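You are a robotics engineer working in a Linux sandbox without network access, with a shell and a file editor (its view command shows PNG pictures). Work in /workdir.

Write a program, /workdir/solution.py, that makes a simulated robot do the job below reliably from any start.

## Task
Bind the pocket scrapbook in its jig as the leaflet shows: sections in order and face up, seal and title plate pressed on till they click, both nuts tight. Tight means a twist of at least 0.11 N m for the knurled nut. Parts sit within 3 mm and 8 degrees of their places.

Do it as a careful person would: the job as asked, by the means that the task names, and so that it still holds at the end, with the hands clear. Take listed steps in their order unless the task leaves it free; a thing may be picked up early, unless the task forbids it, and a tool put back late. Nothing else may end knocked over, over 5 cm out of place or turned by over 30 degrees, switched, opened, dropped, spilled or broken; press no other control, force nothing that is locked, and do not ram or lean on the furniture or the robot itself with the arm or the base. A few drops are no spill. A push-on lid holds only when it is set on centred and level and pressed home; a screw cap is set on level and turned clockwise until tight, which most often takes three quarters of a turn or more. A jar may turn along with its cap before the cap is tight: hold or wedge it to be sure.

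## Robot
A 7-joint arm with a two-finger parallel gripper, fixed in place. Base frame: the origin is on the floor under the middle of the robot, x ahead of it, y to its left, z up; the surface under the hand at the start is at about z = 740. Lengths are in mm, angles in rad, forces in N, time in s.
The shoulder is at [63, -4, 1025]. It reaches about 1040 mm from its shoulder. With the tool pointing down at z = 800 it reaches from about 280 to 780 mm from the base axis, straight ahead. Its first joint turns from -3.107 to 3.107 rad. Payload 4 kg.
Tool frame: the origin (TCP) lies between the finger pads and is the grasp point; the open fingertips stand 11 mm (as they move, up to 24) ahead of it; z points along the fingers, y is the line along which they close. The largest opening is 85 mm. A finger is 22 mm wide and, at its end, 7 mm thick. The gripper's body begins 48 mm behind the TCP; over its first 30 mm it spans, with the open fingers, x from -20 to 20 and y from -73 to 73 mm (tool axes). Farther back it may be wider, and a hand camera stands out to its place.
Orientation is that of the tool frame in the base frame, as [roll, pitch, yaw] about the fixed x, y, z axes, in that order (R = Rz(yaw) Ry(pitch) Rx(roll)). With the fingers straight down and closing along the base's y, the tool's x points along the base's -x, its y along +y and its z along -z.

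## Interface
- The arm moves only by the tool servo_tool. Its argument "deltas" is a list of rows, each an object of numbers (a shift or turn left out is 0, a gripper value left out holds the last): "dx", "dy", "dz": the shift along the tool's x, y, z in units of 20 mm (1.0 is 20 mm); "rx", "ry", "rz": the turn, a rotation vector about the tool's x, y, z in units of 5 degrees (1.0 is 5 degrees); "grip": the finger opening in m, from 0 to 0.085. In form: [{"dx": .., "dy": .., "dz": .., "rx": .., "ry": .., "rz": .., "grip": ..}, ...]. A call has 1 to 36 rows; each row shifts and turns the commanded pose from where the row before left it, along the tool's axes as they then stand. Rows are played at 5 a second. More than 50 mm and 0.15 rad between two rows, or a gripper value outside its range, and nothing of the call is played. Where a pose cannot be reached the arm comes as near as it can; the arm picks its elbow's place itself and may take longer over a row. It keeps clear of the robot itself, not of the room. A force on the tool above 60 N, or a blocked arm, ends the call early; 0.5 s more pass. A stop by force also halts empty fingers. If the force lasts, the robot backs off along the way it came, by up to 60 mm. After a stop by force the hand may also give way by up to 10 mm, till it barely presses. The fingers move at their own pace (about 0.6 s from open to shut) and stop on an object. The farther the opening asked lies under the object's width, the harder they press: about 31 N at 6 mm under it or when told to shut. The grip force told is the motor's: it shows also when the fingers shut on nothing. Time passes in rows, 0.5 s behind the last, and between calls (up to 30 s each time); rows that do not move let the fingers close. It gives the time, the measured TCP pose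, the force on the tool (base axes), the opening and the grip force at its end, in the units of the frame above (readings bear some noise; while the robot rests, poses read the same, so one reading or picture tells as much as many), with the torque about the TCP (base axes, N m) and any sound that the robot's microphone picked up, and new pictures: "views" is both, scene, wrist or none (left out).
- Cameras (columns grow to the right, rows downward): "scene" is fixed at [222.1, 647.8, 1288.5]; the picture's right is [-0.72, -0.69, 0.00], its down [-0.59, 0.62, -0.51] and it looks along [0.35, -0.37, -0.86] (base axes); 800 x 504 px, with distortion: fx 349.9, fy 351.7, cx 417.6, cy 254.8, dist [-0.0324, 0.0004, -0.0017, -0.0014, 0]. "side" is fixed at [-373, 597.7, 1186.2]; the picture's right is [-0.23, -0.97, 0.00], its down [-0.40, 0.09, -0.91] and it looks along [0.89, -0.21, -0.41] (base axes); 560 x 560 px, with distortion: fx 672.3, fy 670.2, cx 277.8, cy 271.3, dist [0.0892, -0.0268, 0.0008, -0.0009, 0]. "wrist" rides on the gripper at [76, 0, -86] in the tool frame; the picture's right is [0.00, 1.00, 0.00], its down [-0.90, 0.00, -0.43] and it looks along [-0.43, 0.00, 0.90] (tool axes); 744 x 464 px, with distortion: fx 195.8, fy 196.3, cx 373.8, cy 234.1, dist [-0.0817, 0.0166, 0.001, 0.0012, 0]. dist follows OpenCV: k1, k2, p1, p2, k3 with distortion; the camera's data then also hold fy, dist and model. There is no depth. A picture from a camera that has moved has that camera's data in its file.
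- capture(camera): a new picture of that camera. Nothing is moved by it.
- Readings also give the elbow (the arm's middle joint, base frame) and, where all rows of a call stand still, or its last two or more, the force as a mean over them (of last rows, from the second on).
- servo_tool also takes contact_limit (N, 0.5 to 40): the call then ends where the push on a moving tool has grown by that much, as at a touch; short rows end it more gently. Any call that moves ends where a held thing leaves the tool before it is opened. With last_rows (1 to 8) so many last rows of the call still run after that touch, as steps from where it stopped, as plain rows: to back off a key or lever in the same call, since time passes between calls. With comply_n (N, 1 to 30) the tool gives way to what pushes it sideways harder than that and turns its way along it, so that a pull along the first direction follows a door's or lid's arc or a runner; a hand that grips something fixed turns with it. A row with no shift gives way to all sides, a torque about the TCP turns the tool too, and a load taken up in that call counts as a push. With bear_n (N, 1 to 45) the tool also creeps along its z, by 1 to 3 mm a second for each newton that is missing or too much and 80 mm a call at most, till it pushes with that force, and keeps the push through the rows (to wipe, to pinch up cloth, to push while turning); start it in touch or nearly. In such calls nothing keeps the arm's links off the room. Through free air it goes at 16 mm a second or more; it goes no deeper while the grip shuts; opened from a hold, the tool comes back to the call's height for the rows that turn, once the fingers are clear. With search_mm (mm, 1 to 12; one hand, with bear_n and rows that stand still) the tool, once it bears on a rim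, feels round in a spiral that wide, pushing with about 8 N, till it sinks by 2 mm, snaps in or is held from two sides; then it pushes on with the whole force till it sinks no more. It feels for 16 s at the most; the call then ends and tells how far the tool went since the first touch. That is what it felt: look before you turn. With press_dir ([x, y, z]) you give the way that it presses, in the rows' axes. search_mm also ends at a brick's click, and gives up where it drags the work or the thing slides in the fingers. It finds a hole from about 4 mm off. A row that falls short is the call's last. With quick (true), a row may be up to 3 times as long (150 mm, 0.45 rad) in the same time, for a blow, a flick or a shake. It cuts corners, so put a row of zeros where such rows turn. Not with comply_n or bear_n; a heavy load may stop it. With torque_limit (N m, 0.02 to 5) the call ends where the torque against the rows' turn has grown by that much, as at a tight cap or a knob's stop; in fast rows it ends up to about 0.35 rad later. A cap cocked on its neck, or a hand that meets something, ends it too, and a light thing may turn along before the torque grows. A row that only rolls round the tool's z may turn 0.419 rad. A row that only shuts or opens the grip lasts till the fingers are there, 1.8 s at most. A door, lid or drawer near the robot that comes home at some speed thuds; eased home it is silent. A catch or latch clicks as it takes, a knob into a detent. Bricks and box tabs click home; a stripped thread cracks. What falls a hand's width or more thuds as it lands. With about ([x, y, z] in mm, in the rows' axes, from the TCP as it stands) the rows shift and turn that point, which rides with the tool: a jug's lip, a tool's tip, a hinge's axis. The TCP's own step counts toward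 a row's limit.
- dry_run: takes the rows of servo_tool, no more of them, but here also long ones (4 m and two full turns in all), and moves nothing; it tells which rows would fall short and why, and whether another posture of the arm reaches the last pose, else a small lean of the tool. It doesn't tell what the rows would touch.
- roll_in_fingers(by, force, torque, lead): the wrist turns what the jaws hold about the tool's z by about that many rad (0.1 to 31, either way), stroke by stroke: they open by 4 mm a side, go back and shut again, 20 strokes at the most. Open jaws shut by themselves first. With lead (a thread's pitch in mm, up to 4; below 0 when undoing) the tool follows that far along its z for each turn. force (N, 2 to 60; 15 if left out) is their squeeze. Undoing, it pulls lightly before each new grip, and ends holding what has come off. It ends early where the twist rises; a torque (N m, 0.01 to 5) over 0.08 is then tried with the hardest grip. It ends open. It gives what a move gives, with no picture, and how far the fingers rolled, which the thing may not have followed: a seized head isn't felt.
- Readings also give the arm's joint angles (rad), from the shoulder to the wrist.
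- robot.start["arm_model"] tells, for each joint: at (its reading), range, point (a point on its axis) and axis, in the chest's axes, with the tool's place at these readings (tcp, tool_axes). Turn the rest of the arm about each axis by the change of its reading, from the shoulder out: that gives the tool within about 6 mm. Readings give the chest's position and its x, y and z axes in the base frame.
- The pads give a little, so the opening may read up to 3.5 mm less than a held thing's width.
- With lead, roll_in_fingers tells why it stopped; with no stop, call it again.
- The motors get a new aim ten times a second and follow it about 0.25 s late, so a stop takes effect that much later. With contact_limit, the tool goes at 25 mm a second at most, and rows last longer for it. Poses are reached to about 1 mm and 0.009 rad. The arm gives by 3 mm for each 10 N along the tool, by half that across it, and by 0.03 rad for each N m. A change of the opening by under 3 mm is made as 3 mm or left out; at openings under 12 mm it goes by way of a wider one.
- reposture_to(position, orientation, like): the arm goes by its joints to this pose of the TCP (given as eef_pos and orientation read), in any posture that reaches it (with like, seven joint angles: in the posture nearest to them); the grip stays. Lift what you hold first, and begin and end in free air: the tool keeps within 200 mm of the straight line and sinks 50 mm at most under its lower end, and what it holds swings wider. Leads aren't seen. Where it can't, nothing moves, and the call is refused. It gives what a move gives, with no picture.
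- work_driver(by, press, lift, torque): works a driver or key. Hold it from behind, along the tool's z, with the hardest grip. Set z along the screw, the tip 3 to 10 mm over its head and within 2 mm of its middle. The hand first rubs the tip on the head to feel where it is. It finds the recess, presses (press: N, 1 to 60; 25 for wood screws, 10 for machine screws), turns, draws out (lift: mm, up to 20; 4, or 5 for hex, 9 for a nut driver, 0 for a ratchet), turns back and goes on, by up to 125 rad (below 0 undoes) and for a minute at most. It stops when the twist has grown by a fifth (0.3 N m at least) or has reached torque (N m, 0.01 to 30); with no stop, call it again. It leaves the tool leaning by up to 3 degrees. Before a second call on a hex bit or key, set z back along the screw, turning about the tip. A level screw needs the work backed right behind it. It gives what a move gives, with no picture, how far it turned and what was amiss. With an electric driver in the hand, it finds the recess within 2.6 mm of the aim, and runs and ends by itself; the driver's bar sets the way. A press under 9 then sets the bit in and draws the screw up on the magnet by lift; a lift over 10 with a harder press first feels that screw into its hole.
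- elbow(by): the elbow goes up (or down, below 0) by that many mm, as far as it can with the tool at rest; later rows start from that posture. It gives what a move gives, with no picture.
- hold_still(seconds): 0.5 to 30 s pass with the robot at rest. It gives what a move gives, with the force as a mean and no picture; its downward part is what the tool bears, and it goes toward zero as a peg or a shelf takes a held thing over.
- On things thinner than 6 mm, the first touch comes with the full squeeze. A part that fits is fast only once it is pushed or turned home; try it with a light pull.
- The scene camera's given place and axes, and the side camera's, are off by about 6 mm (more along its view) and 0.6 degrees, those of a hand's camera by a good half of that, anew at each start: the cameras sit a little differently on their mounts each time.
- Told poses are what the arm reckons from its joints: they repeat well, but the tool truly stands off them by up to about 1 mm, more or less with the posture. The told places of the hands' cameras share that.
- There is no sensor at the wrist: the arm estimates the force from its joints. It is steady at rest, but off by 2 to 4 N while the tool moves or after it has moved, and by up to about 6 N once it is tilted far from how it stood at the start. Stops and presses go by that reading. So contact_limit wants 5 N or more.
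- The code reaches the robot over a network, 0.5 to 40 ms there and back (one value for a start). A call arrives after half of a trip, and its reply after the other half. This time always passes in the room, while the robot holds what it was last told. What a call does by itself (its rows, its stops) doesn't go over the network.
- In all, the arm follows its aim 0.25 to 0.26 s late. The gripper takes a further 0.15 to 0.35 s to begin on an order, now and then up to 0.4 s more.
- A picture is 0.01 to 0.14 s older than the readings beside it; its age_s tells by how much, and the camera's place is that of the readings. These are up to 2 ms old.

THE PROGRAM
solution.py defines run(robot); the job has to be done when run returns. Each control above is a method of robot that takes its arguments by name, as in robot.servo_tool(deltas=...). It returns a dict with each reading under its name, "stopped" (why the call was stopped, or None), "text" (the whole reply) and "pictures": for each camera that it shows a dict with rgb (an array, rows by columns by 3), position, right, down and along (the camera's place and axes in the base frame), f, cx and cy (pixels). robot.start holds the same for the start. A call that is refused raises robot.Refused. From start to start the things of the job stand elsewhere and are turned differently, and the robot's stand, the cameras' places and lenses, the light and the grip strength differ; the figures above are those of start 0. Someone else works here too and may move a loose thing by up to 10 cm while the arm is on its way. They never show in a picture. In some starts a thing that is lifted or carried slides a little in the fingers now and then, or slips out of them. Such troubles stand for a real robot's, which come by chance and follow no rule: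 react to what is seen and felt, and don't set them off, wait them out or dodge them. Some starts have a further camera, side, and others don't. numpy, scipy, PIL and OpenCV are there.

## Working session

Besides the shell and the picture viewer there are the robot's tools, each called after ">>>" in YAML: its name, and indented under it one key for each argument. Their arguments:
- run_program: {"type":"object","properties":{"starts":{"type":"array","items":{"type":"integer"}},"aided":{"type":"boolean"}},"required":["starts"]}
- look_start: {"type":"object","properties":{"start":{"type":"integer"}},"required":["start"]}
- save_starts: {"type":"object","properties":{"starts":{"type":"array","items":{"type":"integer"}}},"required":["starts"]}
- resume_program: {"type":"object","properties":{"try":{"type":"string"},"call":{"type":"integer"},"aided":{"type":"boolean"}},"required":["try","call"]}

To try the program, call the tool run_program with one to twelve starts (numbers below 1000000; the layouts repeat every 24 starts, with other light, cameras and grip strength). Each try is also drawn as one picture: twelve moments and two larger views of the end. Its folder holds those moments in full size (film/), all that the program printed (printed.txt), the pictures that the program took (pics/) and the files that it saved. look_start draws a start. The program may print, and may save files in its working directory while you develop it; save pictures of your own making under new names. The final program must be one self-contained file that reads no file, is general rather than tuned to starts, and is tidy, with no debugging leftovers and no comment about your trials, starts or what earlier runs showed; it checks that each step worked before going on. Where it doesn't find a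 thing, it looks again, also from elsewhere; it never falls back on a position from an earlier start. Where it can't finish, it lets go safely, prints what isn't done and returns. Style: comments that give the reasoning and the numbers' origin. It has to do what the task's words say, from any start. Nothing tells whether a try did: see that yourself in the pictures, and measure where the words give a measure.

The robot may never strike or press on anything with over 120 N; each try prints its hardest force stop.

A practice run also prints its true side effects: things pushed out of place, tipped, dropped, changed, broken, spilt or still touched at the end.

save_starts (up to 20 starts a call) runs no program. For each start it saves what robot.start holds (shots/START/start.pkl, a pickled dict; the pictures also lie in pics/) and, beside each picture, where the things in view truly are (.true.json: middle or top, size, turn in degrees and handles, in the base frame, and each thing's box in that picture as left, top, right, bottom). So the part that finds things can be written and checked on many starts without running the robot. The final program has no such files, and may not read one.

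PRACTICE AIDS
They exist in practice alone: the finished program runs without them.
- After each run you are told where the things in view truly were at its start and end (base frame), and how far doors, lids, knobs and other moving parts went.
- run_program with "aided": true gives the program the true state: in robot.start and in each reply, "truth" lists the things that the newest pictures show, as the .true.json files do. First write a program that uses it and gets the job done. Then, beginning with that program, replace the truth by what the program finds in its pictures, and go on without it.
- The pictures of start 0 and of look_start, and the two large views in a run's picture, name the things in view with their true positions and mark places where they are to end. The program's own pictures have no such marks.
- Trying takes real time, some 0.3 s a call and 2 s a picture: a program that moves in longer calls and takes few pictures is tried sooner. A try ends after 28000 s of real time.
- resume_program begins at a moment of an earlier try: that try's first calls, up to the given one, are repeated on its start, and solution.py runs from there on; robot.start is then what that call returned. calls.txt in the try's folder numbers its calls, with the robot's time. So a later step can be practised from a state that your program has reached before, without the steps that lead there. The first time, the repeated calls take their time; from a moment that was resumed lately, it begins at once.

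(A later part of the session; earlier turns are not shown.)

```bash
cd /workdir; cat src/15_search* src/20_arm*
```

```text
# ---------------------------------------------------------------- searching pictures

class Plan:
    """A picture redrawn from above on a level plane, to be searched for outlines."""

    def __init__(self, view, centre, half, step):
        self.view, self.step = view, step
        self.rgb, self.seen, self.points = view.plan(Pose(centre), (half, half), step)
        # Very flat lines of sight smear the picture beyond use.
        sight = view.camera.p - self.points
        self.seen &= sight[..., 2] > 0.42 * np.linalg.norm(sight, axis=-1)
        smooth = cv2.GaussianBlur(self.rgb, (0, 0), 0.7)
        level = smooth.mean(-1, keepdims=True) + 40
        gx, gy = (cv2.Sobel(smooth, cv2.CV_32F, dx, 1 - dx) / 8 / level for dx in (1, 0))
        self.steepness = np.sqrt((gx * gx + gy * gy).mean(-1))
        # An edge's direction as a doubled angle is the same for either sense of the step, and sums to
        # nothing over a pattern. Its length nears 1 for a clear edge, however strong.
        scale = self.seen / (self.steepness ** 2 + 0.025 ** 2)
        self.field = [cv2.GaussianBlur((part.mean(-1) * scale).astype(np.float32), (0, 0), 0.6)
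                      for part in (gx * gx - gy * gy, 2 * gx * gy)]

    def scores(self, outline, yaw):
        """For each place, the mean agreement of the edges there with the outline at this yaw (1 at best)."""
        R = turn(UP * yaw)
        points = outline.points.reshape(-1, 3) @ R.T
        angle = np.arctan2(*(outline.out.reshape(-1, 3) @ R.T)[:, 1::-1].T)
        weight = np.repeat(outline.weight, SAMPLES) / outline.weight.sum() / SAMPLES
        cells = np.round(points[:, 1::-1] / self.step).astype(int)
        half = np.abs(cells).max(0)
        total = 0
        for part, wave in zip(self.field, (np.cos, np.sin)):
            kernel = np.zeros(2 * half + 1, np.float32)
            np.add.at(kernel, tuple((cells + half).T), weight * wave(2 * angle))
            total = total + cv2.filter2D(part, -1, kernel, borderType=cv2.BORDER_CONSTANT)
        return total

    def score(self, outline, pose):
        return self.scores(outline, pose.yaw).flat[np.linalg.norm(self.points - pose.p, axis=-1).argmin()]

    def matches(self, outline, yaws, least, apart, most=12):
        """The best places and yaws for a flat outline, at least apart mm from each other."""
        best, which = np.full(self.seen.shape, -1.0, np.float32), np.zeros(self.seen.shape)
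        for yaw in yaws:
            scores = self.scores(outline, yaw)
            which[scores > best] = yaw
            best = np.maximum(best, scores)
        found = []
        while len(found) < most and best.max() > least:
            cell = np.unravel_index(best.argmax(), best.shape)
            found.append(Pose.level(self.points[cell], which[cell]))
            cv2.circle(best, (int(cell[1]), int(cell[0])), round(apart / self.step), -1.0, -1)
        return found


def half_turn(step_degrees):
    return np.radians(np.arange(0, 180, step_degrees))


# ---------------------------------------------------------------- the arm

ROW_MM, ROW_RAD = 20.0, math.radians(5)  # servo_tool's units
MOST_ROWS = 36
SHOULDER = np.array([60.0, 0.0, 1025.0])
WRIST_TO_TCP = 309.5  # from the arm's model, as is the 735 mm of upper arm and forearm together
REACH = 720.0  # shoulder to wrist, with the elbow still a little bent
MOST_WRIST_ROLL = math.radians(150)  # the last joint ends at 175 degrees
TOUCH = 6.0  # N; the force reading errs by up to 4 N while the arm moves


class Setback(Exception):
    """A step went wrong in a way that another try may mend."""


def downward(angle):
    """Tool axes with the fingers straight down and the camera's side (tool x) at this angle."""
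    return np.c_[heading(angle), np.cross(-UP, heading(angle)), -UP]


def stance(pose):
    """A tool pose's roll against the direction away from the shoulder, and its lean in its own axes."""
    axis = np.cross(-UP, pose.R[:, 2])
    lean = unit(axis) * math.atan2(np.linalg.norm(axis), -pose.R[2, 2])
    upright = turn(-lean) @ pose.R
    return wrap(bearing(upright[:, 0]) - bearing(pose.p - SHOULDER)), lean @ upright


def in_reach(tool):
    wrist = tool((0, 0, -WRIST_TO_TCP))
    return (np.linalg.norm(wrist - SHOULDER) <= REACH and level_gap(wrist, SHOULDER) > 230
            and abs(stance(tool)[0]) < MOST_WRIST_ROLL - 0.3 * tool.tilt)


def drawn_in(tool):
    """The same pose, shifted level toward the shoulder as far as it takes to reach it."""
    wrist = tool((0, 0, -WRIST_TO_TCP)) - SHOULDER
    excess = math.hypot(*wrist[:2]) - math.sqrt((REACH + 5) ** 2 - wrist[2] ** 2)
    return tool.shifted(-max(excess, 0.0) * unit(at_height(wrist, 0)))


def between(a, b, step):
    """Poses along the straight line from a to b. The hand rolls the way round that the last joint allows."""
    (roll_a, lean_a), (roll_b, lean_b) = stance(a), stance(b)
    first = roll_a + bearing(a.p - SHOULDER)
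    roll = roll_b - roll_a + wrap(bearing(b.p - SHOULDER) - bearing(a.p - SHOULDER))
    swing = abs(roll) + np.linalg.norm(lean_b - lean_a)
    count = max(1, math.ceil(max(np.linalg.norm(b.p - a.p) / step, swing / 0.13)))  # a row turns 0.15 rad at most
    return [Pose(a.p + s * (b.p - a.p), downward(first + s * roll) @ turn(lean_a + s * (lean_b - lean_a)))
            for s in np.arange(1, count + 1) / count]


class Arm:
    """The controls in terms of poses. aim is the commanded pose, from which the next rows count."""

    def __init__(self, robot):
        self.robot = robot
        self.mount = np.zeros(6)
        self.clicked = False
        self.read(robot.start)
        self.aim = self.pose

    def read(self, reply):
        self.reply = reply
        self.pose = Pose(reply["eef_pos"], Rotation.from_euler("xyz", reply["orientation"]).as_matrix())
        self.opening, self.stopped = reply["opening"], reply.get("stopped") or ""
        sounds = "".join(line for line in reply.get("text", "").splitlines() if line.startswith("heard"))
        self.clicked |= "snap" in sounds or "click" in sounds

    def rows(self, poses):
        rows = []
        for before, after in zip([self.aim] + poses, poses):
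            step = np.r_[before.local(after.p) / ROW_MM, turn_vector(before.R.T @ after.R) / ROW_RAD]
            rows.append(dict(zip(("dx", "dy", "dz", "rx", "ry", "rz"), map(float, step))))
        return rows

    def play(self, poses, grip=None, **options):
        """Runs one row a pose. True if it ended at a touch that it was told to feel for."""
        for first in range(0, len(poses), MOST_ROWS):
            part = poses[first:first + MOST_ROWS]
            rows = self.rows(part)
            if grip is not None:
                rows[0]["grip"] = float(np.clip(grip, 0, 85)) / 1000
            self.read(self.robot.servo_tool(deltas=rows, **options))
            self.aim = self.commanded([self.aim] + part, options)
            if self.stopped and options and "left the tool" not in self.stopped:
                return True
            if self.stopped:
                raise Setback(self.stopped)
        return False

    def commanded(self, poses, options):
        """Where the robot counts on from after a call along these poses."""
        if "row's line" in self.stopped:
            path = [pose for a, b in zip(poses, poses[1:]) for pose in between(a, b, 0.2)]
            return min(path, key=lambda pose: np.linalg.norm(pose.p - self.pose.p))
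        last = poses[-1]
        if self.stopped or "bear_n" in options or np.linalg.norm(last.p - self.pose.p) > 5:
            return self.pose
        # The readings scatter about the commanded pose; leaning toward them keeps small errors from adding up.
        return last.nudged(0.4 * np.r_[self.pose.p - last.p, turn_vector(self.pose.R @ last.R.T)])

    def move(self, *goals, step=35.0, **options):
        """Goes through the goals, step mm a row, and rests for a row so that a picture shows the last pose."""
        poses = [self.aim]
        for goal in goals:
            poses += map(drawn_in, between(poses[-1], goal, step))
        return self.play(poses[1:] + poses[-1:], **options)

    def feel(self, goal, step=3.0):
        """Goes slowly toward the goal; True if something was met on the way."""
        return self.move(goal, step=step, contact_limit=TOUCH)

    def rise(self, by, step=20.0):
        self.move(self.aim.shifted(by * UP), step=step)

    def settle(self, goal, within=0.4):
        """The joints stick and come to rest up to 1 mm off, elsewhere after each new approach of 3 mm or more."""
        for _ in range(6):
            self.move(goal.shifted(3 * UP), goal)
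            twist = abs(turn_vector(self.pose.R @ goal.R.T)[2])
            if level_gap(self.pose.p, goal.p) + 20 * twist < within:
                break

    def grip(self, opening):
        self.play([self.aim], grip=opening)

    def bear(self, force):
        self.play([self.aim] * 4, bear_n=force)

    def wipe(self, way, force):
        """Slides the fingertips this way over what they touch, pressing down on it."""
        self.play(between(self.aim, self.aim.shifted(way), 4.0), bear_n=force, press_dir=list(-self.aim.R[2]))

    def roll(self, **options):
        self.read(self.robot.roll_in_fingers(**options))
        self.aim = self.pose

    def look(self):
        picture = self.robot.capture(camera="wrist")["pictures"]["wrist"]
        return View(picture, self.mount, self.pose, self.opening)
```

```bash
cd /workdir; cat src/30_parts*
```

```text
# ---------------------------------------------------------------- the parts
# Sizes are measured on the kit. Each part's frame lies in the middle of its top face: x runs across the book,
# away from the spine, and y along the spine, toward the book's head.

TABLE, RACK_FLOOR, RAILS, JIG_TOP = 740.0, 743.0, 751.0, 758.0
POSTS = np.array([(-19.0, 35.0, 0.0), (-19.0, -35.0, 0.0)])
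POST_HEIGHT = 63.0  # over the back cover's underside; the last 4 mm are a cone
BRACKET_HEIGHT = 4.8

JIG_PLATE = rectangle((50, 75), z=-0.8, piece=15)  # its rounded edge shows a little under the top
BRACKET = ((28.6, 54.7), (14.7, 54.7), (14.7, 62.7), (36.6, 62.7), (36.6, 36.7), (28.6, 36.7))
JIG_BRACKETS = joined(polygon([(sx * x, sy * y) for x, y in BRACKET], z=BRACKET_HEIGHT, sign=1)
                      for sx in (-1, 1) for sy in (-1, 1))

# Spreads for a fit (x, y, z in mm; roll, pitch, yaw in rad).
LYING = (4, 4, 4, 0.03, 0.03, 0.1)  # from one picture, which tells little of a tilt
ASKEW = (4, 4, 8, 0.12, 0.12, 0.1)
FLAT = (2, 2, 0.3, 0.002, 0.002, 0.1)  # on a surface of known height
UNMOVED = (0.4, 0.4, 0.3, 0.003, 0.003, 0.005)
NEARBY = (3, 2, 1.5)  # pixels; a search so short doesn't stray onto the edges of things beneath


def jig_shape(eye):
    return JIG_BRACKETS.silhouette(eye, BRACKET_HEIGHT) + JIG_PLATE.upper_rim(eye)


def posts_shape(eye, low, high):
    return joined(rod(eye, post, low, high, 2.4, piece=5) for post in POSTS)


def holes(x):
    return joined(circle((x, y, 0), 2.9, 4, weight=1.5) for y in POSTS[:, 1])


def best(fits):
    return max(fits, key=lambda fit: fit.quality)


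def hole_contrast(view, pose, x, y):
    """A hole's colour against the face round it, as a logarithm."""
    hole, face = (view.colours(pose, circle((x, y, 0), radius, 2)) for radius in (1.0, 5.3))
    return np.log(hole.mean(0) / np.median(face, 0))


class Part:
    """A kind of loose part: how it is seen and how it is held."""

    name = ""
    half, thick = (0.0, 0.0), 0.0
    place = (0.0, 0.0)  # in the book's frame
    flat = None  # its outline from above
    step = 1.3  # mm a pixel when a picture is searched for it; about what the hand camera gives from 250 mm
    yaws = half_turn(3)  # 1.5 degrees off moves a board's corner by one such pixel
    flips = (0.0,)  # turns that the flat outline doesn't tell apart but the full shape does
    twins = (0.0,)  # turns that no picture tells apart
    spins = (0.0,)  # turns that make no difference to the part at all
    least = 0.5  # the quality from which a fit is believed
    sides = (math.pi / 2, -math.pi / 2)  # where the hand camera may point, in the part's frame
    grip_at = (0.0, 0.0)
    width = 0.0  # between the jaws
    slack = 7.0  # between each open jaw and the part
    tips = -4.5  # the fingertips' height over the part's underside, where there is room for that
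    stands = 0.0  # what stands up from its top face
    shifts = (0.0,)  # of the grip along the jaws
    rolls = (0.0,)  # degrees by which the jaws may stand askew to the part's sides
    most_pitch, most_roll = 6.0, 2.0  # degrees that the hand may lean when it sets the part in the book

    @property
    def small(self):
        """One picture tells neither the distance nor the tilt of a small part."""
        return max(self.half) < 20

    def shape(self, eye):
        return self.flat.upper_rim(eye)

    def tint(self, view):
        return view

    def likeness(self, view, pose):
        """From 0 to 1: whether the colours at this pose are the part's. Edges alone fit many things."""
        return 1.0

    def fit(self, views, guess, sigma, reaches=(5, 3, 2, 1.5)):
        fit = Fit([self.tint(view) for view in views], self.shape, guess, sigma, reaches)
        fit.quality = fit.support * min(1.0, fit.shown / 0.8) * max(self.likeness(view, fit.pose) for view in views)
        return fit

    def match(self, views, guess):
        return best(self.fit(views, guess.spun(flip), FLAT if self.small else LYING) for flip in self.flips)

    def sightings(self, view, centre, half, rests, possible):
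        """The fits of this part in a square of the picture, best first. rests are heights it may lie on."""
        fits = []
        for rest in rests:
            plan = Plan(self.tint(view), at_height(centre, rest + self.thick), half, self.step)
            guesses = plan.matches(self.flat, self.yaws, 0.3, min(self.half))
            fits += [self.match([view], guess) for guess in guesses]
        kept, eye = [], view.camera.p
        for fit in sorted(fits, key=lambda fit: -fit.quality):
            apart = all(level_gap(fit.pose.along_sight(eye, k.pose.p[2]).p, k.pose.p) > min(self.half) for k in kept)
            if fit.quality > self.least and apart and possible(self, fit.pose, eye):
                kept.append(fit)
        return kept

    def nearest(self, pose, other):
        """Of the poses that look the same as pose, the one turned most like other."""
        return min((pose.spun(turned) for turned in self.twins), key=lambda p: abs(wrap(p.yaw - other.yaw)))

    def locate(self, views, guess):
        """The full pose from two pictures. One that lies flat at a known height is held to that."""
        tilts = [0.12 if reach > 20 else 0.03 for reach in self.half[::-1]]  # a short side shows no tilt
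        sigma, eye = (4, 4, 4, *tilts, 0.1), views[0].camera.p
        fit = best([self.fit(views, guess, sigma, (7, 5, 3, 2, 1.5))]
                   + [self.fit(views, guess.along_sight(eye, guess.p[2] + rise), sigma, NEARBY)
                      for rise in (range(-12, 13, 4) if self.small else (-3, 0, 3))])
        rest = min((TABLE, RACK_FLOOR, RAILS), key=lambda rest: abs(fit.pose.p[2] - self.thick - rest))
        if abs(fit.pose.p[2] - self.thick - rest) < 2 and fit.pose.tilt < (0.1 if self.small else 0.04):
            flat = fit.pose.along_sight(eye, rest + self.thick)
            fit = self.fit(views, Pose.level(flat.p, flat.yaw), FLAT, NEARBY)
        return fit

    def corners(self):
        x, y = self.half
        return box_corners((-x, x), (-y, y), (0, -self.thick))

    def underside(self):
        xs, ys = (np.linspace(-reach, reach, math.ceil(reach / 2) + 1) for reach in self.half)
        return box_corners(xs, ys, (-self.thick,))

    def height_at(self, pose, points):
        """The part's top under each point; 0 beside it."""
        local = pose.local(points)
        return (np.abs(local[:, :2]) < self.half).all(1) * pose(local * (1, 1, 0))[:, 2]


class Section(Part):
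    half, thick, width = (27.0, 53.0), 4.4, 54.0
    flat = rectangle(half)
    flips = (0.0, math.pi)
    shifts = (0.0, 12.0, -12.0)  # the gripper's links are 40 mm wide, and have to go between the posts
    rolls = (0.0, 2.0, -2.0, 4.0, -4.0)  # at 4 degrees one finger stands 4 mm lower than the other

    def __init__(self, name):
        self.name = name

    def shape(self, eye):
        return self.flat.upper_rim(eye) + holes(POSTS[0, 0])

    def likeness(self, view, pose):
        """A busy print can pass for holes, so the margin between the holes must also be plain."""
        rgb, seen, _ = view.plan(pose @ Pose((POSTS[0, 0], 0, 0)), (5, 26), 1.0)
        grey = np.log(np.maximum(rgb.mean(-1), 0) + 40)
        busy = np.abs(cv2.GaussianBlur(grey, (0, 0), 0.8) - cv2.GaussianBlur(grey, (0, 0), 3))
        pierced = max(np.abs(hole_contrast(view, pose, x, y)).max() for x, y, _ in POSTS)
        return ramp(busy[seen].mean() if seen.any() else 0.05, 0.2, 0.0) * ramp(pierced, -0.15, 0.25)


class FrontCover(Section):
    half, thick, width = (28.0, 54.0), 3.0, 56.0
    flat = rectangle(half)


class BackCover(Part):
    """It is taken by both posts: they stand clear of whatever the cover lies on or against."""

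    name = "back cover"
    half, thick = (28.0, 54.0), 3.0
    paper = rectangle((24, 50), sign=-1)  # pale, inside a dark border
    border = rectangle((27.9, 53.8), sign=1, weight=0.5)
    flat = paper + border
    flips = (0.0, math.pi)
    sides = (0.0, math.pi)
    grip_at, width, slack, tips = (POSTS[0, 0], 0.0), 74.8, 5.1, 28.0
    stands = 32.0
    rolls = (0.0, 2.0, -2.0)

    def board(self, eye):
        return self.paper + self.border.silhouette(eye, self.thick)

    def shape(self, eye):
        return self.board(eye) + posts_shape(eye, 2, 55)

    def likeness(self, view, pose):
        border, paper = (view.colours(pose, rectangle(half)).mean(-1) for half in ((26, 52), (20, 46)))
        return ramp(np.percentile(border, 70) / np.median(paper), 0.8, 0.6)

    def match(self, views, guess):
        # A tilt swings the posts far out of place, so the board alone gives it first.
        guess = Fit(views, self.board, guess, ASKEW, (7, 5, 3, 2)).pose
        return best(self.fit(views, guess.spun(flip), LYING, (8, 5, 3, 2, 1.5)) for flip in self.flips)


class Strip(Part):
    name, place = "brass strip", (POSTS[0, 0], 0.0)
    half, thick, width, slack, tips = (8.0, 51.0), 3.0, 16.0, 4.5, -3.0
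    flat = rectangle(half) + holes(0)
    twins = spins = (0.0, math.pi)
    rolls = (0.0, 4.0, -4.0, 8.0, -8.0, 12.0, -12.0)  # it is narrow, so both fingers still reach it
    most_pitch, most_roll = 10.0, 4.0

    def shape(self, eye):
        return rectangle(self.half).upper_rim(eye) + holes(0)

    def likeness(self, view, pose):
        face = view.colours(pose, rectangle((4, 27)))
        brassy = ramp(np.percentile(face[:, 2] / face[:, 0], 30), 1.2, 0.6)
        return brassy * ramp(max(hole_contrast(view, pose, 0, y).mean() for y in POSTS[:, 1]), 0.0, -0.5)


class Emblem(Part):
    """What is pressed into a frame on the front cover. The jaws close along the spine, clear of the posts."""

    step = 0.9
    sides = (0.0, math.pi)
    slack = 5.0
    tips = 0.5  # the fingers land on the frame, which stands 1.5 mm proud, when the emblem has just entered it
    most_pitch = 0.0


class Plate(Emblem):
    name, place = "title plate", (9.5, 24.0)
    half, thick, width = (15.0, 9.0), 5.0, 18.0
    label = rectangle((12.8, 6.9), sign=-1, piece=4, trim=1)
    flat = label
    yaws = half_turn(6)
    twins = (0.0, math.pi)

    def shape(self, eye):
        return self.label + rectangle(self.half, piece=5, weight=0.3).upper_rim(eye)

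    def likeness(self, view, pose):
        """A white label with dark lettering, in a brass rim that has much less blue in it."""
        paper, rim = (view.colours(pose, rectangle(half)) for half in ((11, 5), (14.2, 8.2)))
        lettering = view.colours(pose, line((-9, 0, 0), (9, 0, 0), UP, piece=4))
        whiter = np.median(paper[:, 2] / paper[:, 0]) - np.percentile(rim[:, 2] / rim[:, 0], 70)
        return ramp(whiter, 0.0, 0.1) * ramp(lettering.mean() / np.median(paper.mean(-1)), 1.05, 0.9)


class Seal(Emblem):
    name, place = "seal", (9.5, -24.0)
    half, thick, width = (14.0, 14.0), 7.0, 28.0
    # The wax's radius every 15 degrees, with the bee upright. Its lobes tell how the seal is turned.
    radii = (12.7, 12.1, 11.7, 11.6, 11.5, 11.6, 11.5, 11.7, 12.4, 12.7, 12.0, 11.3,
             11.2, 12.9, 12.7, 11.6, 11.5, 11.8, 11.9, 11.8, 11.5, 11.4, 11.8, 12.5)
    wax = polygon([r * heading(k * math.pi / 12) for k, r in enumerate(radii)], trim=0, sign=1)
    flat = circle((0, 0, 0), 11.9)
    yaws = (0.0,)

    def shape(self, eye):
        return self.wax.silhouette(eye, 4.0)

    def nearest(self, pose, other):
        """The lobes are too faint to be told apart; they only refine a turn that is known to 15 degrees."""
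        return Pose(pose.p, other.R)

    def likeness(self, view, pose):
        red, green, _ = view.colours(pose, circle((0, 0, 0), 9, 4)).T
        return ramp(np.percentile((red - green) / (red + 30), 20), 0.15, 0.35)

    def tint(self, view):
        """Red shows dark and all else pale, which hides the brass rim and the shadows beside the wax."""
        green_share = (view.rgb[..., 1:2] + 2) / (view.rgb[..., :1] + 2)
        return view.recoloured(np.repeat(20 + 400 * np.clip(green_share - 0.35, 0, 0.45), 3, -1))


class Nut(Part):
    name = "nut"
    half, thick, width = (8.0, 8.0), 10.5, 16.0
    bore = circle((0, 0, 0), 2.6, 4, sign=1, weight=1.5)
    flat = circle((0, 0, 0), 8) + bore
    step = 0.9
    yaws = (0.0,)
    sides = spins = np.radians(np.arange(0, 360, 15))
    tips = 1.5
    most_pitch = 0.0

    def shape(self, eye):
        return circle((0, 0, 0), 8, 10).upper_rim(eye) + self.bore

    def likeness(self, view, pose):
        """A smooth face round a dark bore, and another colour beyond it on most sides."""
        face, beyond = (np.log(view.colours(pose, circle((0, 0, 0), radius, 4))) for radius in (5.3, 10.5))
        rough = np.abs(face - np.roll(face, 1, 0)).mean()
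        apart = np.percentile(np.abs(beyond - np.median(face, 0)).max(-1), 30)
        return ramp(hole_contrast(view, pose, 0, 0).mean(), -0.1, -0.4) * ramp(rough, 0.14, 0.07) * ramp(apart, 0, 0.15)


class TippedNut(Part):
    """A nut that has fallen on its side; x runs along its bore."""

    name = "tipped nut"
    half, thick, width = (5.25, 8.0), 15.4, 16.0
    flat = rectangle(half, piece=4, trim=1)
    step = 0.9
    yaws = half_turn(10)
    twins = spins = sides = (0.0, math.pi)
    tips = 2.0

    def shape(self, eye):
        middle, bore = -self.thick / 2 * UP, heading(0) * self.half[0]
        sight = unit((eye - middle) * (0, 1, 1))
        across = np.cross(heading(0), sight)
        outlines = [line(middle + 8 * out - 0.8 * bore, middle + 8 * out + 0.8 * bore, out, 4) for out in (across, -across)]
        for end in (bore, -bore):  # of the end that faces the eye, the lower half makes the outline
            rim = [middle + end + 8 * (math.cos(a) * across + math.sin(a) * sight * np.sign((end - eye) @ end))
                   for a in np.linspace(0.4, math.pi - 0.4, 4)]
            outlines += [line(a, b, unit(end)) for a, b in zip(rim, rim[1:])]
        return joined(outlines)

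    def likeness(self, view, pose):
        """Brass has much less blue in it than the wood or the table round it."""
        side, beyond = (view.colours(pose, rectangle(half, z=z, trim=0)) for half, z in (((3, 5), -2), ((11, 13), -8)))
        blue, round_about = np.percentile(side[:, 2] / side[:, 0], 40), np.percentile(beyond[:, 2] / beyond[:, 0], 25)
        return ramp(blue / round_about, 0.95, 0.7) * ramp(np.median(side[:, 1] / side[:, 0]), 0.4, 0.55)


BACK, STRIP, PLATE, SEAL, NUT, TIPPED_NUT = BackCover(), Strip(), Plate(), Seal(), Nut(), TippedNut()
# In the leaflet's order.
BOARDS = [Section(name + " section") for name in (
    "road map", "marbled", "ledger", "bus ticket", "postage", "music", "blue patterned", "moth", "dictionary",
    "shell")] + [FrontCover("front cover")]
```

```bash
cd /workdir; cat src/40_book* src/50_stock* src/57_grasp*
```

```text
# ---------------------------------------------------------------- the book in its jig

class Book:
    """pose is the middle of the back cover's underside; it has 0.6 mm of play in the jig."""

    def __init__(self, pose):
        self.pose = pose
        self.layers = []  # what lies on the posts, from the back cover up
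        self.emblems = []
        self.nuts = []  # the posts that have one

    @property
    def top(self):
        return sum(part.thick for part in self.layers)

    def stand_at(self, pose):
        self.pose = Pose.level(at_height(pose.p, JIG_TOP), pose.yaw)

    def seat(self, part):
        """Where the part goes next."""
        place = POSTS[len(self.nuts), :2] if part is NUT else part.place
        return self.pose @ Pose((*place, self.top + part.thick))

    def height_at(self, points, margin=0.0):
        """The top of the jig or the book, widened by margin, under each point; 0 beside them."""
        x, y, _ = np.moveaxis(self.pose.local(points), -1, 0)
        wide, long = np.abs(x) - margin, np.abs(y) - margin
        tops = [JIG_TOP * ((wide < 50) & (long < 75)),
                (JIG_TOP + BRACKET_HEIGHT) * ((wide < 37) & (long < 63) & (np.abs(y) + margin > 36))]
        if self.layers:
            boards = sum(part.thick for part in self.layers if part is not STRIP)
            tops.append((JIG_TOP + boards) * ((wide < 28) & (long < 54)))
            tops += [(JIG_TOP + boards + part.thick) * (np.abs(x - part.place[0]) < part.half[0] + margin)
                     * (np.abs(y - part.place[1]) < part.half[1] + margin)
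                     for part in self.emblems + [STRIP] * (STRIP in self.layers)]
            tops += [(JIG_TOP + POST_HEIGHT) * (np.hypot(x - px, y - py) < margin + (8 if k < len(self.nuts) else 2.5))
                     for k, (px, py, _) in enumerate(POSTS)]
        return np.max(tops, 0)

    def shape(self, eye):
        """The posts count most; what lies on them, and the jig, may be half a millimetre off."""
        jig = jig_shape(eye)
        if not self.layers:
            return jig
        middles = jig.points.mean(1)
        sight = (eye - middles) / (eye[2] - middles[:, 2:])
        passing = middles + sight * (np.linspace(6, max(self.top, 6), 8)[:, None, None] - middles[:, 2:])
        hidden = ((np.abs(passing[..., 0]) < 29) & (np.abs(passing[..., 1]) < 55)).any(0)
        outlines = [jig.only(~hidden).moved(0, 0.15), posts_shape(eye, self.top + 1, POST_HEIGHT - 5)]
        for layer in range(len(self.layers) - 1 - (self.layers[-1] is STRIP), len(self.layers)):
            part = self.layers[layer]
            origin = np.array([*part.place, sum(p.thick for p in self.layers[:layer + 1])])
            rim = part.board(eye - origin) if part is BACK else rectangle(part.half).upper_rim(eye - origin)
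            outlines.append(rim.moved(origin, 0.4))
        return joined(outlines)

    def fit(self, views, guess):
        return Fit(views, self.shape, guess, (3, 3, 0.7, 0.001, 0.001, 0.05))

    def explains(self, part, pose, eye):
        """Whether what looks like a loose part at this pose, seen from eye, is rather the jig or the book."""
        under = self.height_at(pose.p, -3)
        if pose.p[2] < min(under, JIG_TOP + self.top) - 2:
            return True
        top = JIG_TOP + (POST_HEIGHT if part is NUT else self.top)
        at = self.pose.local(pose.along_sight(eye, top).p)
        if part is NUT:
            return any(level_gap(at, post) < 8 for post in self.nuts)
        return part in BOARDS and level_gap(at, (0, 0)) < 8 and pose.p[2] < top + 2.5


# ---------------------------------------------------------------- the loose parts on the table

def table_colour(view, jig):
    """The bare table's colour, which stands for the light and the camera's colour cast."""
    rgb, seen, _ = view.plan(Pose(at_height(jig.p, TABLE), jig.R), (380, 170), 2.0)
    rgb = cv2.GaussianBlur(rgb, (0, 0), 1)
    rough = cv2.GaussianBlur(np.abs(cv2.Laplacian(rgb.mean(-1), cv2.CV_32F)), (0, 0), 2)
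    high, low = rgb.max(-1), rgb.min(-1)
    return np.median(rgb[seen & (high < 235) & (low > 0.68 * high) & (rough < np.percentile(rough[seen], 40))], 0)


def looks(view, pose, table):
    """What tells the boards apart, and how far this picture can be trusted with it (0 to 1).

    Pale paper burns out in full light, so only the shadiest third of the margin and of the page is used.
    """
    rgb, seen, points = view.plan(pose, (24, 49), 1.0)
    x, y, _ = np.moveaxis(pose.local(points), -1, 0)
    margin, page = seen & (x < -13) & (np.abs(np.abs(y) - 35) > 6), seen & (x > -8)
    if margin.sum() < 150 or page.sum() < 600:
        return np.zeros(len(LOOKS_SPREAD)), 0.0
    colour = np.log((np.clip(rgb, 0, 255) + 8) / (table + 8)).astype(np.float32)

    def blurred(region, mm):
        mask = np.repeat(region[..., None], 3, -1).astype(np.float32)
        return cv2.GaussianBlur(colour * mask, (0, 0), mm) / (cv2.GaussianBlur(mask, (0, 0), mm) + 1e-6)

    def shadiest(region, mm):
        light = blurred(region, mm).mean(-1)
        return region & (light <= np.percentile(light[region], 35))

    shady_margin, shady_page = shadiest(margin, 2), shadiest(page, 10)
    paper = np.median(colour[shady_margin], 0)
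    printing = (colour - blurred(page, 4))[shady_page]
    strength = np.sqrt((printing ** 2).mean()) + 0.002
    ink, hues = printing.mean(1) / strength, (printing[:, ::2] - printing[:, 1:2]) / strength
    features = np.r_[paper[::2] - paper[1], paper.mean(), hues.std(0), ink @ hues / len(ink),
                     (ink ** 3).mean() / (ink.std() + 0.01) ** 3, math.log(strength)]
    white = (rgb[shady_page].min(-1) > 240).mean()
    clipped = np.mean([(rgb[region].max(-1) > 250).mean() for region in (shady_margin, shady_page)])
    near = min(1.0, 200 / np.linalg.norm(view.camera.p - pose.p))
    return features, (1 - white) * (1 - 0.7 * clipped) * near ** 2


# Each board's looks run from the first row, in shade, to the second, in glare. Columns: the paper's red and blue
# against its green, and its lightness; how much the print varies in red and blue; how these go with its darkness;
# how sparse the print is, and how strong. All but the sparseness stem from logarithms of the colours.
LOOKS = np.array([
    [(0.06, 0.03, -0.26, 0.43, 0.18, -0.07, -0.05, -1.02, -2.29),  # road map
     (0.03, 0.10, 0.47, 0.96, 0.30, -0.23, -0.17, -2.08, -3.33)],
    [(1.06, -0.37, -0.68, 0.72, 0.29, -0.62, 0.24, -0.42, -1.33),  # marbled
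     (0.44, -0.11, 0.09, 0.73, 0.38, -0.60, 0.30, -0.82, -2.38)],
    [(-0.26, -0.26, -0.61, 0.58, 0.33, -0.15, 0.24, -1.69, -2.67),  # ledger
     (-0.20, -0.11, 0.33, 1.33, 0.14, -0.81, 0.05, -2.02, -3.23)],
    [(0.23, -1.25, -0.38, 0.13, 0.71, -0.10, 0.51, -1.33, -1.73),  # bus ticket
     (-0.03, -0.08, 0.40, 0.35, 0.47, -0.26, 0.42, -1.44, -2.48)],
    [(0.29, 0.41, -0.78, 0.53, 0.42, 0.10, -0.27, -0.18, -1.76),  # postage
     (0.17, 0.33, 0.34, 0.68, 0.42, 0.51, -0.33, -1.29, -1.90)],
    [(0.12, -0.16, 0.01, 0.08, 0.17, -0.05, 0.13, -3.75, -2.52),  # music
     (0.01, 0.09, 0.38, 0.28, 0.82, -0.22, 0.63, -2.80, -2.00)],
    [(-0.48, 0.27, -0.39, 0.52, 0.25, 0.42, -0.17, -1.10, -2.00),  # blue patterned
     (-0.30, 0.13, 0.40, 1.21, 0.20, 0.85, -0.12, -1.63, -3.08)],
    [(0.56, -0.92, -0.38, 0.59, 1.26, -0.15, 0.36, -3.59, -1.84),  # moth
     (0.08, -0.20, 0.25, 0.32, 0.61, -0.20, 0.21, -3.68, -2.05)],
    [(0.10, -0.06, -1.06, 0.21, 0.26, -0.05, 0.10, -1.58, -2.54),  # dictionary
     (0.05, 0.05, 0.20, 0.11, 0.12, -0.02, 0.01, -2.17, -3.06)],
    [(0.44, 0.11, -0.12, 0.42, 0.46, -0.12, 0.28, -2.86, -2.40),  # shell
     (0.02, 0.11, 0.44, 0.57, 0.53, -0.49, 0.38, -3.09, -2.84)],
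    [(-0.23, -0.10, -1.27, 0.12, 0.23, -0.05, 0.20, -0.85, -1.58),  # front cover
     (-0.20, -0.08, -0.78, 0.21, 0.67, -0.19, 0.55, -1.17, -1.42)],
])
LOOKS_SPREAD = np.array((0.04, 0.05, 0.29, 0.06, 0.08, 0.05, 0.06, 0.51, 0.34))


def misfit(features):
    """For each board, how unlike it these looks are. One stray feature counts for little."""
    offset, span = (features - LOOKS[:, 0]) / LOOKS_SPREAD, (LOOKS[:, 1] - LOOKS[:, 0]) / LOOKS_SPREAD
    glare = np.clip((offset * span).sum(-1) / (span ** 2).sum(-1), -0.15, 1.15)
    return 3 * np.log1p((offset - glare[:, None] * span) ** 2 / 5).sum(-1)


MOST_DOUBT = 25.0  # true sightings stay under 20


class Track:
    """A thing seen on the table, and what all its pictures say."""

    def __init__(self, pose):
        self.pose, self.quality = pose, 0.0
        self.strikes = 0  # close looks and grips that didn't bear it out
        # Until a picture shows its print, it is a poor likeness of every board.
        self.misfits, self.weight = np.full(len(BOARDS), 1.2), 0.1

    def learn(self, features, weight):
        # The best pictures count far more than the many from afar.
        self.misfits, self.weight = self.misfits + weight ** 2 * misfit(features), self.weight + weight ** 2

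    def doubt(self, part):
        doubt = 20 * (1 - self.quality) + 5 * self.strikes
        if part in BOARDS:  # what it is more like some other board counts twice
            doubt += (2 * self.misfits[BOARDS.index(part)] - self.misfits.min()) / self.weight
        return doubt


class Stock:
    """The parts that still lie about. The boards share one list, and are told apart all together."""

    def __init__(self, book, table):
        self.book, self.table = book, table
        self.layout = book.pose  # where the jig stood at first, which tells where the table is free
        self.boards = []
        self.others = {part: [] for part in (BACK, PLATE, SEAL, STRIP, NUT)}
        self.last_seen = {}  # the poses of parts that are no longer where they were
        self.bare = []  # free points of the table
        self.vacated = []  # poses on the rails from which boards were taken

    def tracks(self, part):
        return self.others.get(part, self.boards)

    def note(self, view, part, centre, half, rests):
        """Searches a picture for parts of this kind, and returns the tracks of those seen."""
        seen = []
        for fit in part.sightings(view, centre, half, rests, self.possible):
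            features, weight = looks(view, fit.pose, self.table) if part in BOARDS else (None, 0.0)

            def same(track):
                contrary = weight and weight * (misfit(features)[track.misfits.argmin()] - misfit(features).min())
                return (level_gap(track.pose.p, fit.pose.p) < min(part.half) and track not in seen
                        and (alike(track.pose, fit.pose, 6, 0.1) or contrary < 4))

            track = next(filter(same, self.tracks(part)), None)
            if track is None:
                track = Track(self.last_seen.get(part, self.layout))
                self.tracks(part).append(track)
            track.pose, track.quality = part.nearest(fit.pose, track.pose), max(track.quality, fit.quality)
            if weight:
                track.learn(features, weight * fit.quality)
            seen.append(track)
        return seen

    def possible(self, part, pose, eye):
        """Only the book is high enough to prop a part up far over the racks."""
        propped = self.book.height_at(pose.p, max(part.half)) > 0
        highest = JIG_TOP + POST_HEIGHT + 15 if propped else RAILS + 25
        return TABLE - 5 < pose.p[2] < highest and not self.book.explains(part, pose, eye)

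    def named(self, part):
        """The track of each part of this kind that has one."""
        tracks = self.tracks(part)
        wanted = [board for board in BOARDS if board not in self.book.layers] if part in BOARDS else [part]
        # Each part may also stay without a track, at a doubt that a true sighting doesn't reach.
        doubts = [[track.doubt(p) for track in tracks] + [MOST_DOUBT] * len(wanted) for p in wanted]
        columns = linear_sum_assignment(doubts)[1] if wanted else []
        return {p: tracks[column] for p, column in zip(wanted, columns) if column < len(tracks)}

    def likeliest(self, part):
        return self.named(part).get(part)

    def neighbours(self, part):
        """The other boards that lie about, with their poses."""
        return [(board, track.pose) for board, track in self.named(BOARDS[0]).items() if board is not part]

    def put(self, part, track, pose):
        track.pose = pose
        self.tracks(part).append(track)

    def forget(self, part, track):
        self.tracks(part).remove(track)


def bare_places(view, layout, table, radius):
    """Points of the table between the racks' front and back with nothing within radius."""
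    plan = Plan(view, at_height(view.camera.p, TABLE), 300, 2.0)
    hue = np.log(cv2.GaussianBlur(np.maximum(plan.rgb, 0), (0, 0), 1.5) + 8) - np.log(table + 8)
    bare = plan.seen & (plan.steepness < 0.05) & (np.ptp(hue, axis=-1) < 0.2)
    room = plan.step * cv2.distanceTransform(np.pad(bare, 1).astype(np.uint8), cv2.DIST_L2, 5)[1:-1, 1:-1]
    # A wall beyond the table's rim is as plain as the table, but doesn't join up with what lies round the racks.
    patches = cv2.connectedComponents((room > 3).astype(np.uint8))[1]
    table_top = np.isin(patches, patches[(room > 3) & (np.abs(layout.local(plan.points)[..., 0]) < 330)])
    points = plan.points[::8, ::8][(table_top & (room > radius))[::8, ::8]]
    return [point for point in points if np.all(np.abs(layout.local(point)[:2]) < (480, 130))]


# ---------------------------------------------------------------- choosing a grasp

FINGER_HALF = 11.0
PITCHES = (0, 3, -3, 6, -6, *(sign * degrees for degrees in range(10, 51, 5) for sign in (1, -1)))
# What is known to be free, in the jig's frame: the racks end about 330 mm to either side, the table some way
# beyond, and the leaflet leans back from about 170 mm behind the jig.
FREE_SIDE, FREE_BACK = 410.0, 170.0


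@functools.cache
def hand_points(opening):
    """Points all over the hand, a few mm apart, in the tool frame: gripper, camera housing and wrist."""
    wrist = np.array([48 * heading(k * math.pi / 4) + z * UP for k in range(8) for z in (-110, -310)])
    hulls = hand_hulls(opening) + [box_corners((50, 100), (-25, 25), (-75, -130)), wrist]
    points = np.vstack([(hull[:, None] * share + hull * (1 - share)).reshape(-1, 3)
                        for hull in hulls for share in np.linspace(0, 0.5, 5)])
    return points[np.unique(np.round(points / 4), axis=0, return_index=True)[1]]


class Grasp:
    """A way to hold a part that lies at pose. tool is the tool's pose in the part's frame.

    A pitch (about the line on which the jaws close) or a roll leans the hand back toward the robot, for parts
    that an upright hand can't reach.
    """

    def __init__(self, part, pose, side, pitch, roll, shift, slack):
        # Where a part lies aslant on its edge, the jaws close level and at that edge's height.
        slope = 0.0 if part.stands else math.asin(pose.R[2] @ heading(side + math.pi / 2))
        frame = Pose(-abs(math.sin(slope)) * part.width / 2 * pose.R[2], turn(-slope * heading(side)))
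        on_rails = pose.tilt < 0.05 and abs(pose.p[2] - part.thick - RAILS) < 2
        room = RAILS - RACK_FLOOR - 1 if on_rails else 0.0
        pitched = downward(side) @ turn((0, math.radians(pitch), 0))
        R = pitched @ turn((math.radians(roll), 0, 0))
        corner = FINGER_HALF * abs(pitched[2, 0]) + (part.width / 2 + 4) * abs(R[2, 1])
        tips = max(part.tips, corner - room)
        # Leaning fingers meet the part with their lowest corner, so they go on till that is at its middle.
        tip = (np.array([*part.grip_at, tips - part.thick]) + shift * heading(side)
               + FINGER_HALF * at_height(pitched[:, 2], 0))
        self.part, self.side = part, side
        self.tool = frame @ Pose(tip - R[:, 2] * fingertip(part.width), R)
        self.way_out = frame.R @ (UP - 0.5 * at_height(R[:, 2], 0))
        self.width = part.width * math.cos(slope)
        self.opening = min(round(self.width + 2 * slack), 85)
        self.spare = max(corner - tips, 0.0) + 1.5  # by so much the fingers may stop short and still hold
        self.upright = abs(pitch) <= part.most_pitch and abs(roll) <= part.most_roll
        self.cost = abs(pitch) + 3 * abs(roll) + 0.15 * abs(shift) + 3 * (part.slack - slack)

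    def over(self, pose, height=0.0, back=0.0):
        """The tool's pose on its way in to a part at pose; back draws the camera more nearly over the part."""
        return pose @ self.tool.shifted(height * self.way_out - back * self.upright * heading(self.side))

    def way_in(self, pose):
        return [self.over(pose, height, back) for height, back in ((75, 35), (50, 17), (30, 0), (15, 0), (0, 0))]

    def spin_for(self, seat):
        """The seat, turned as the part allows, that suits the wrist best; None if the hand can't get there."""
        seats = [seat.spun(spin) for spin in self.part.spins]
        seats = [s for s in seats if self.upright and in_reach(self.over(s)) and in_reach(self.over(s, 50))]
        return min(seats, key=lambda s: abs(stance(self.over(s))[0]), default=None)


def overlap(points, stock, part, margin=0.0):
    """How deep (mm) the lowest of these points is in the book, or in another board than part."""
    points = points[points[:, 2] < JIG_TOP + POST_HEIGHT + 10]
    tops = [stock.book.height_at(points, margin)]
    tops += [board.height_at(pose, points) for board, pose in stock.neighbours(part)
             if len(points) and level_gap(pose.p, points.mean(0)) < 200]
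    return (np.max(tops, 0) - points[:, 2]).max(initial=-np.inf)


def crowding(tools, opening, point, stock):
    """How far (mm) the hand stands out of the space known to be free, when it works at this point."""
    points, at = hand_points(opening), stock.layout.local(point)
    hand = np.vstack([stock.layout.local(tool(points)) for tool in tools])
    height = hand[:, 2] + JIG_TOP - TABLE
    beside = np.abs(hand[:, 0]).max() - max(FREE_SIDE, abs(at[0]) + 25)
    behind = (hand[:, 1] - 0.5 * height).max() - max(FREE_BACK, at[1] + 15)
    low = RAILS + 15 - TABLE - height[np.tile(points[:, 2] < -40, len(tools))].min()  # the body over the racks
    return max(beside, 0) + max(behind, 0) + 10 * max(low, 0)


def choose_grasp(part, pose, stock, failed=()):
    """The easiest grasp on a part at pose, best one that can take it straight to the book; None if there is none.

    Costs are in degrees of pitch. failed holds tool poses that came to nothing, and their like is avoided.
    """
    grasps = [Grasp(part, pose, *choice) for choice in
              itertools.product(part.sides, PITCHES, part.rolls, part.shifts, (part.slack, 3.0))]
    chosen, least = None, 150.0
    for grasp in sorted(grasps, key=lambda grasp: grasp.cost):
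        if grasp.cost >= least:
            break
        tool = grasp.over(pose)
        if not (in_reach(tool) and in_reach(grasp.over(pose, 25))):
            continue
        cost = grasp.cost + abs(stance(tool)[0])
        cost += 25 * (grasp.spin_for(stock.book.seat(part)) is None)  # it would have to be set down and taken again
        cost += sum(15 * ramp(level_gap(tool.p, f.p) / 15 + np.linalg.norm(turn_vector(f.R.T @ tool.R)), 1, 0)
                    for f in failed)
        if cost >= least:
            continue
        way = grasp.way_in(pose)
        cost += crowding(way[::4], grasp.opening, pose.p, stock)
        hand = np.vstack([step(hand_points(grasp.opening)) for step in way])
        # The fingertips may come down on what the part lies on.
        if cost < least and overlap(hand, stock, part, 2.0) < grasp.spare:
            chosen, least = grasp, cost
    return chosen
```

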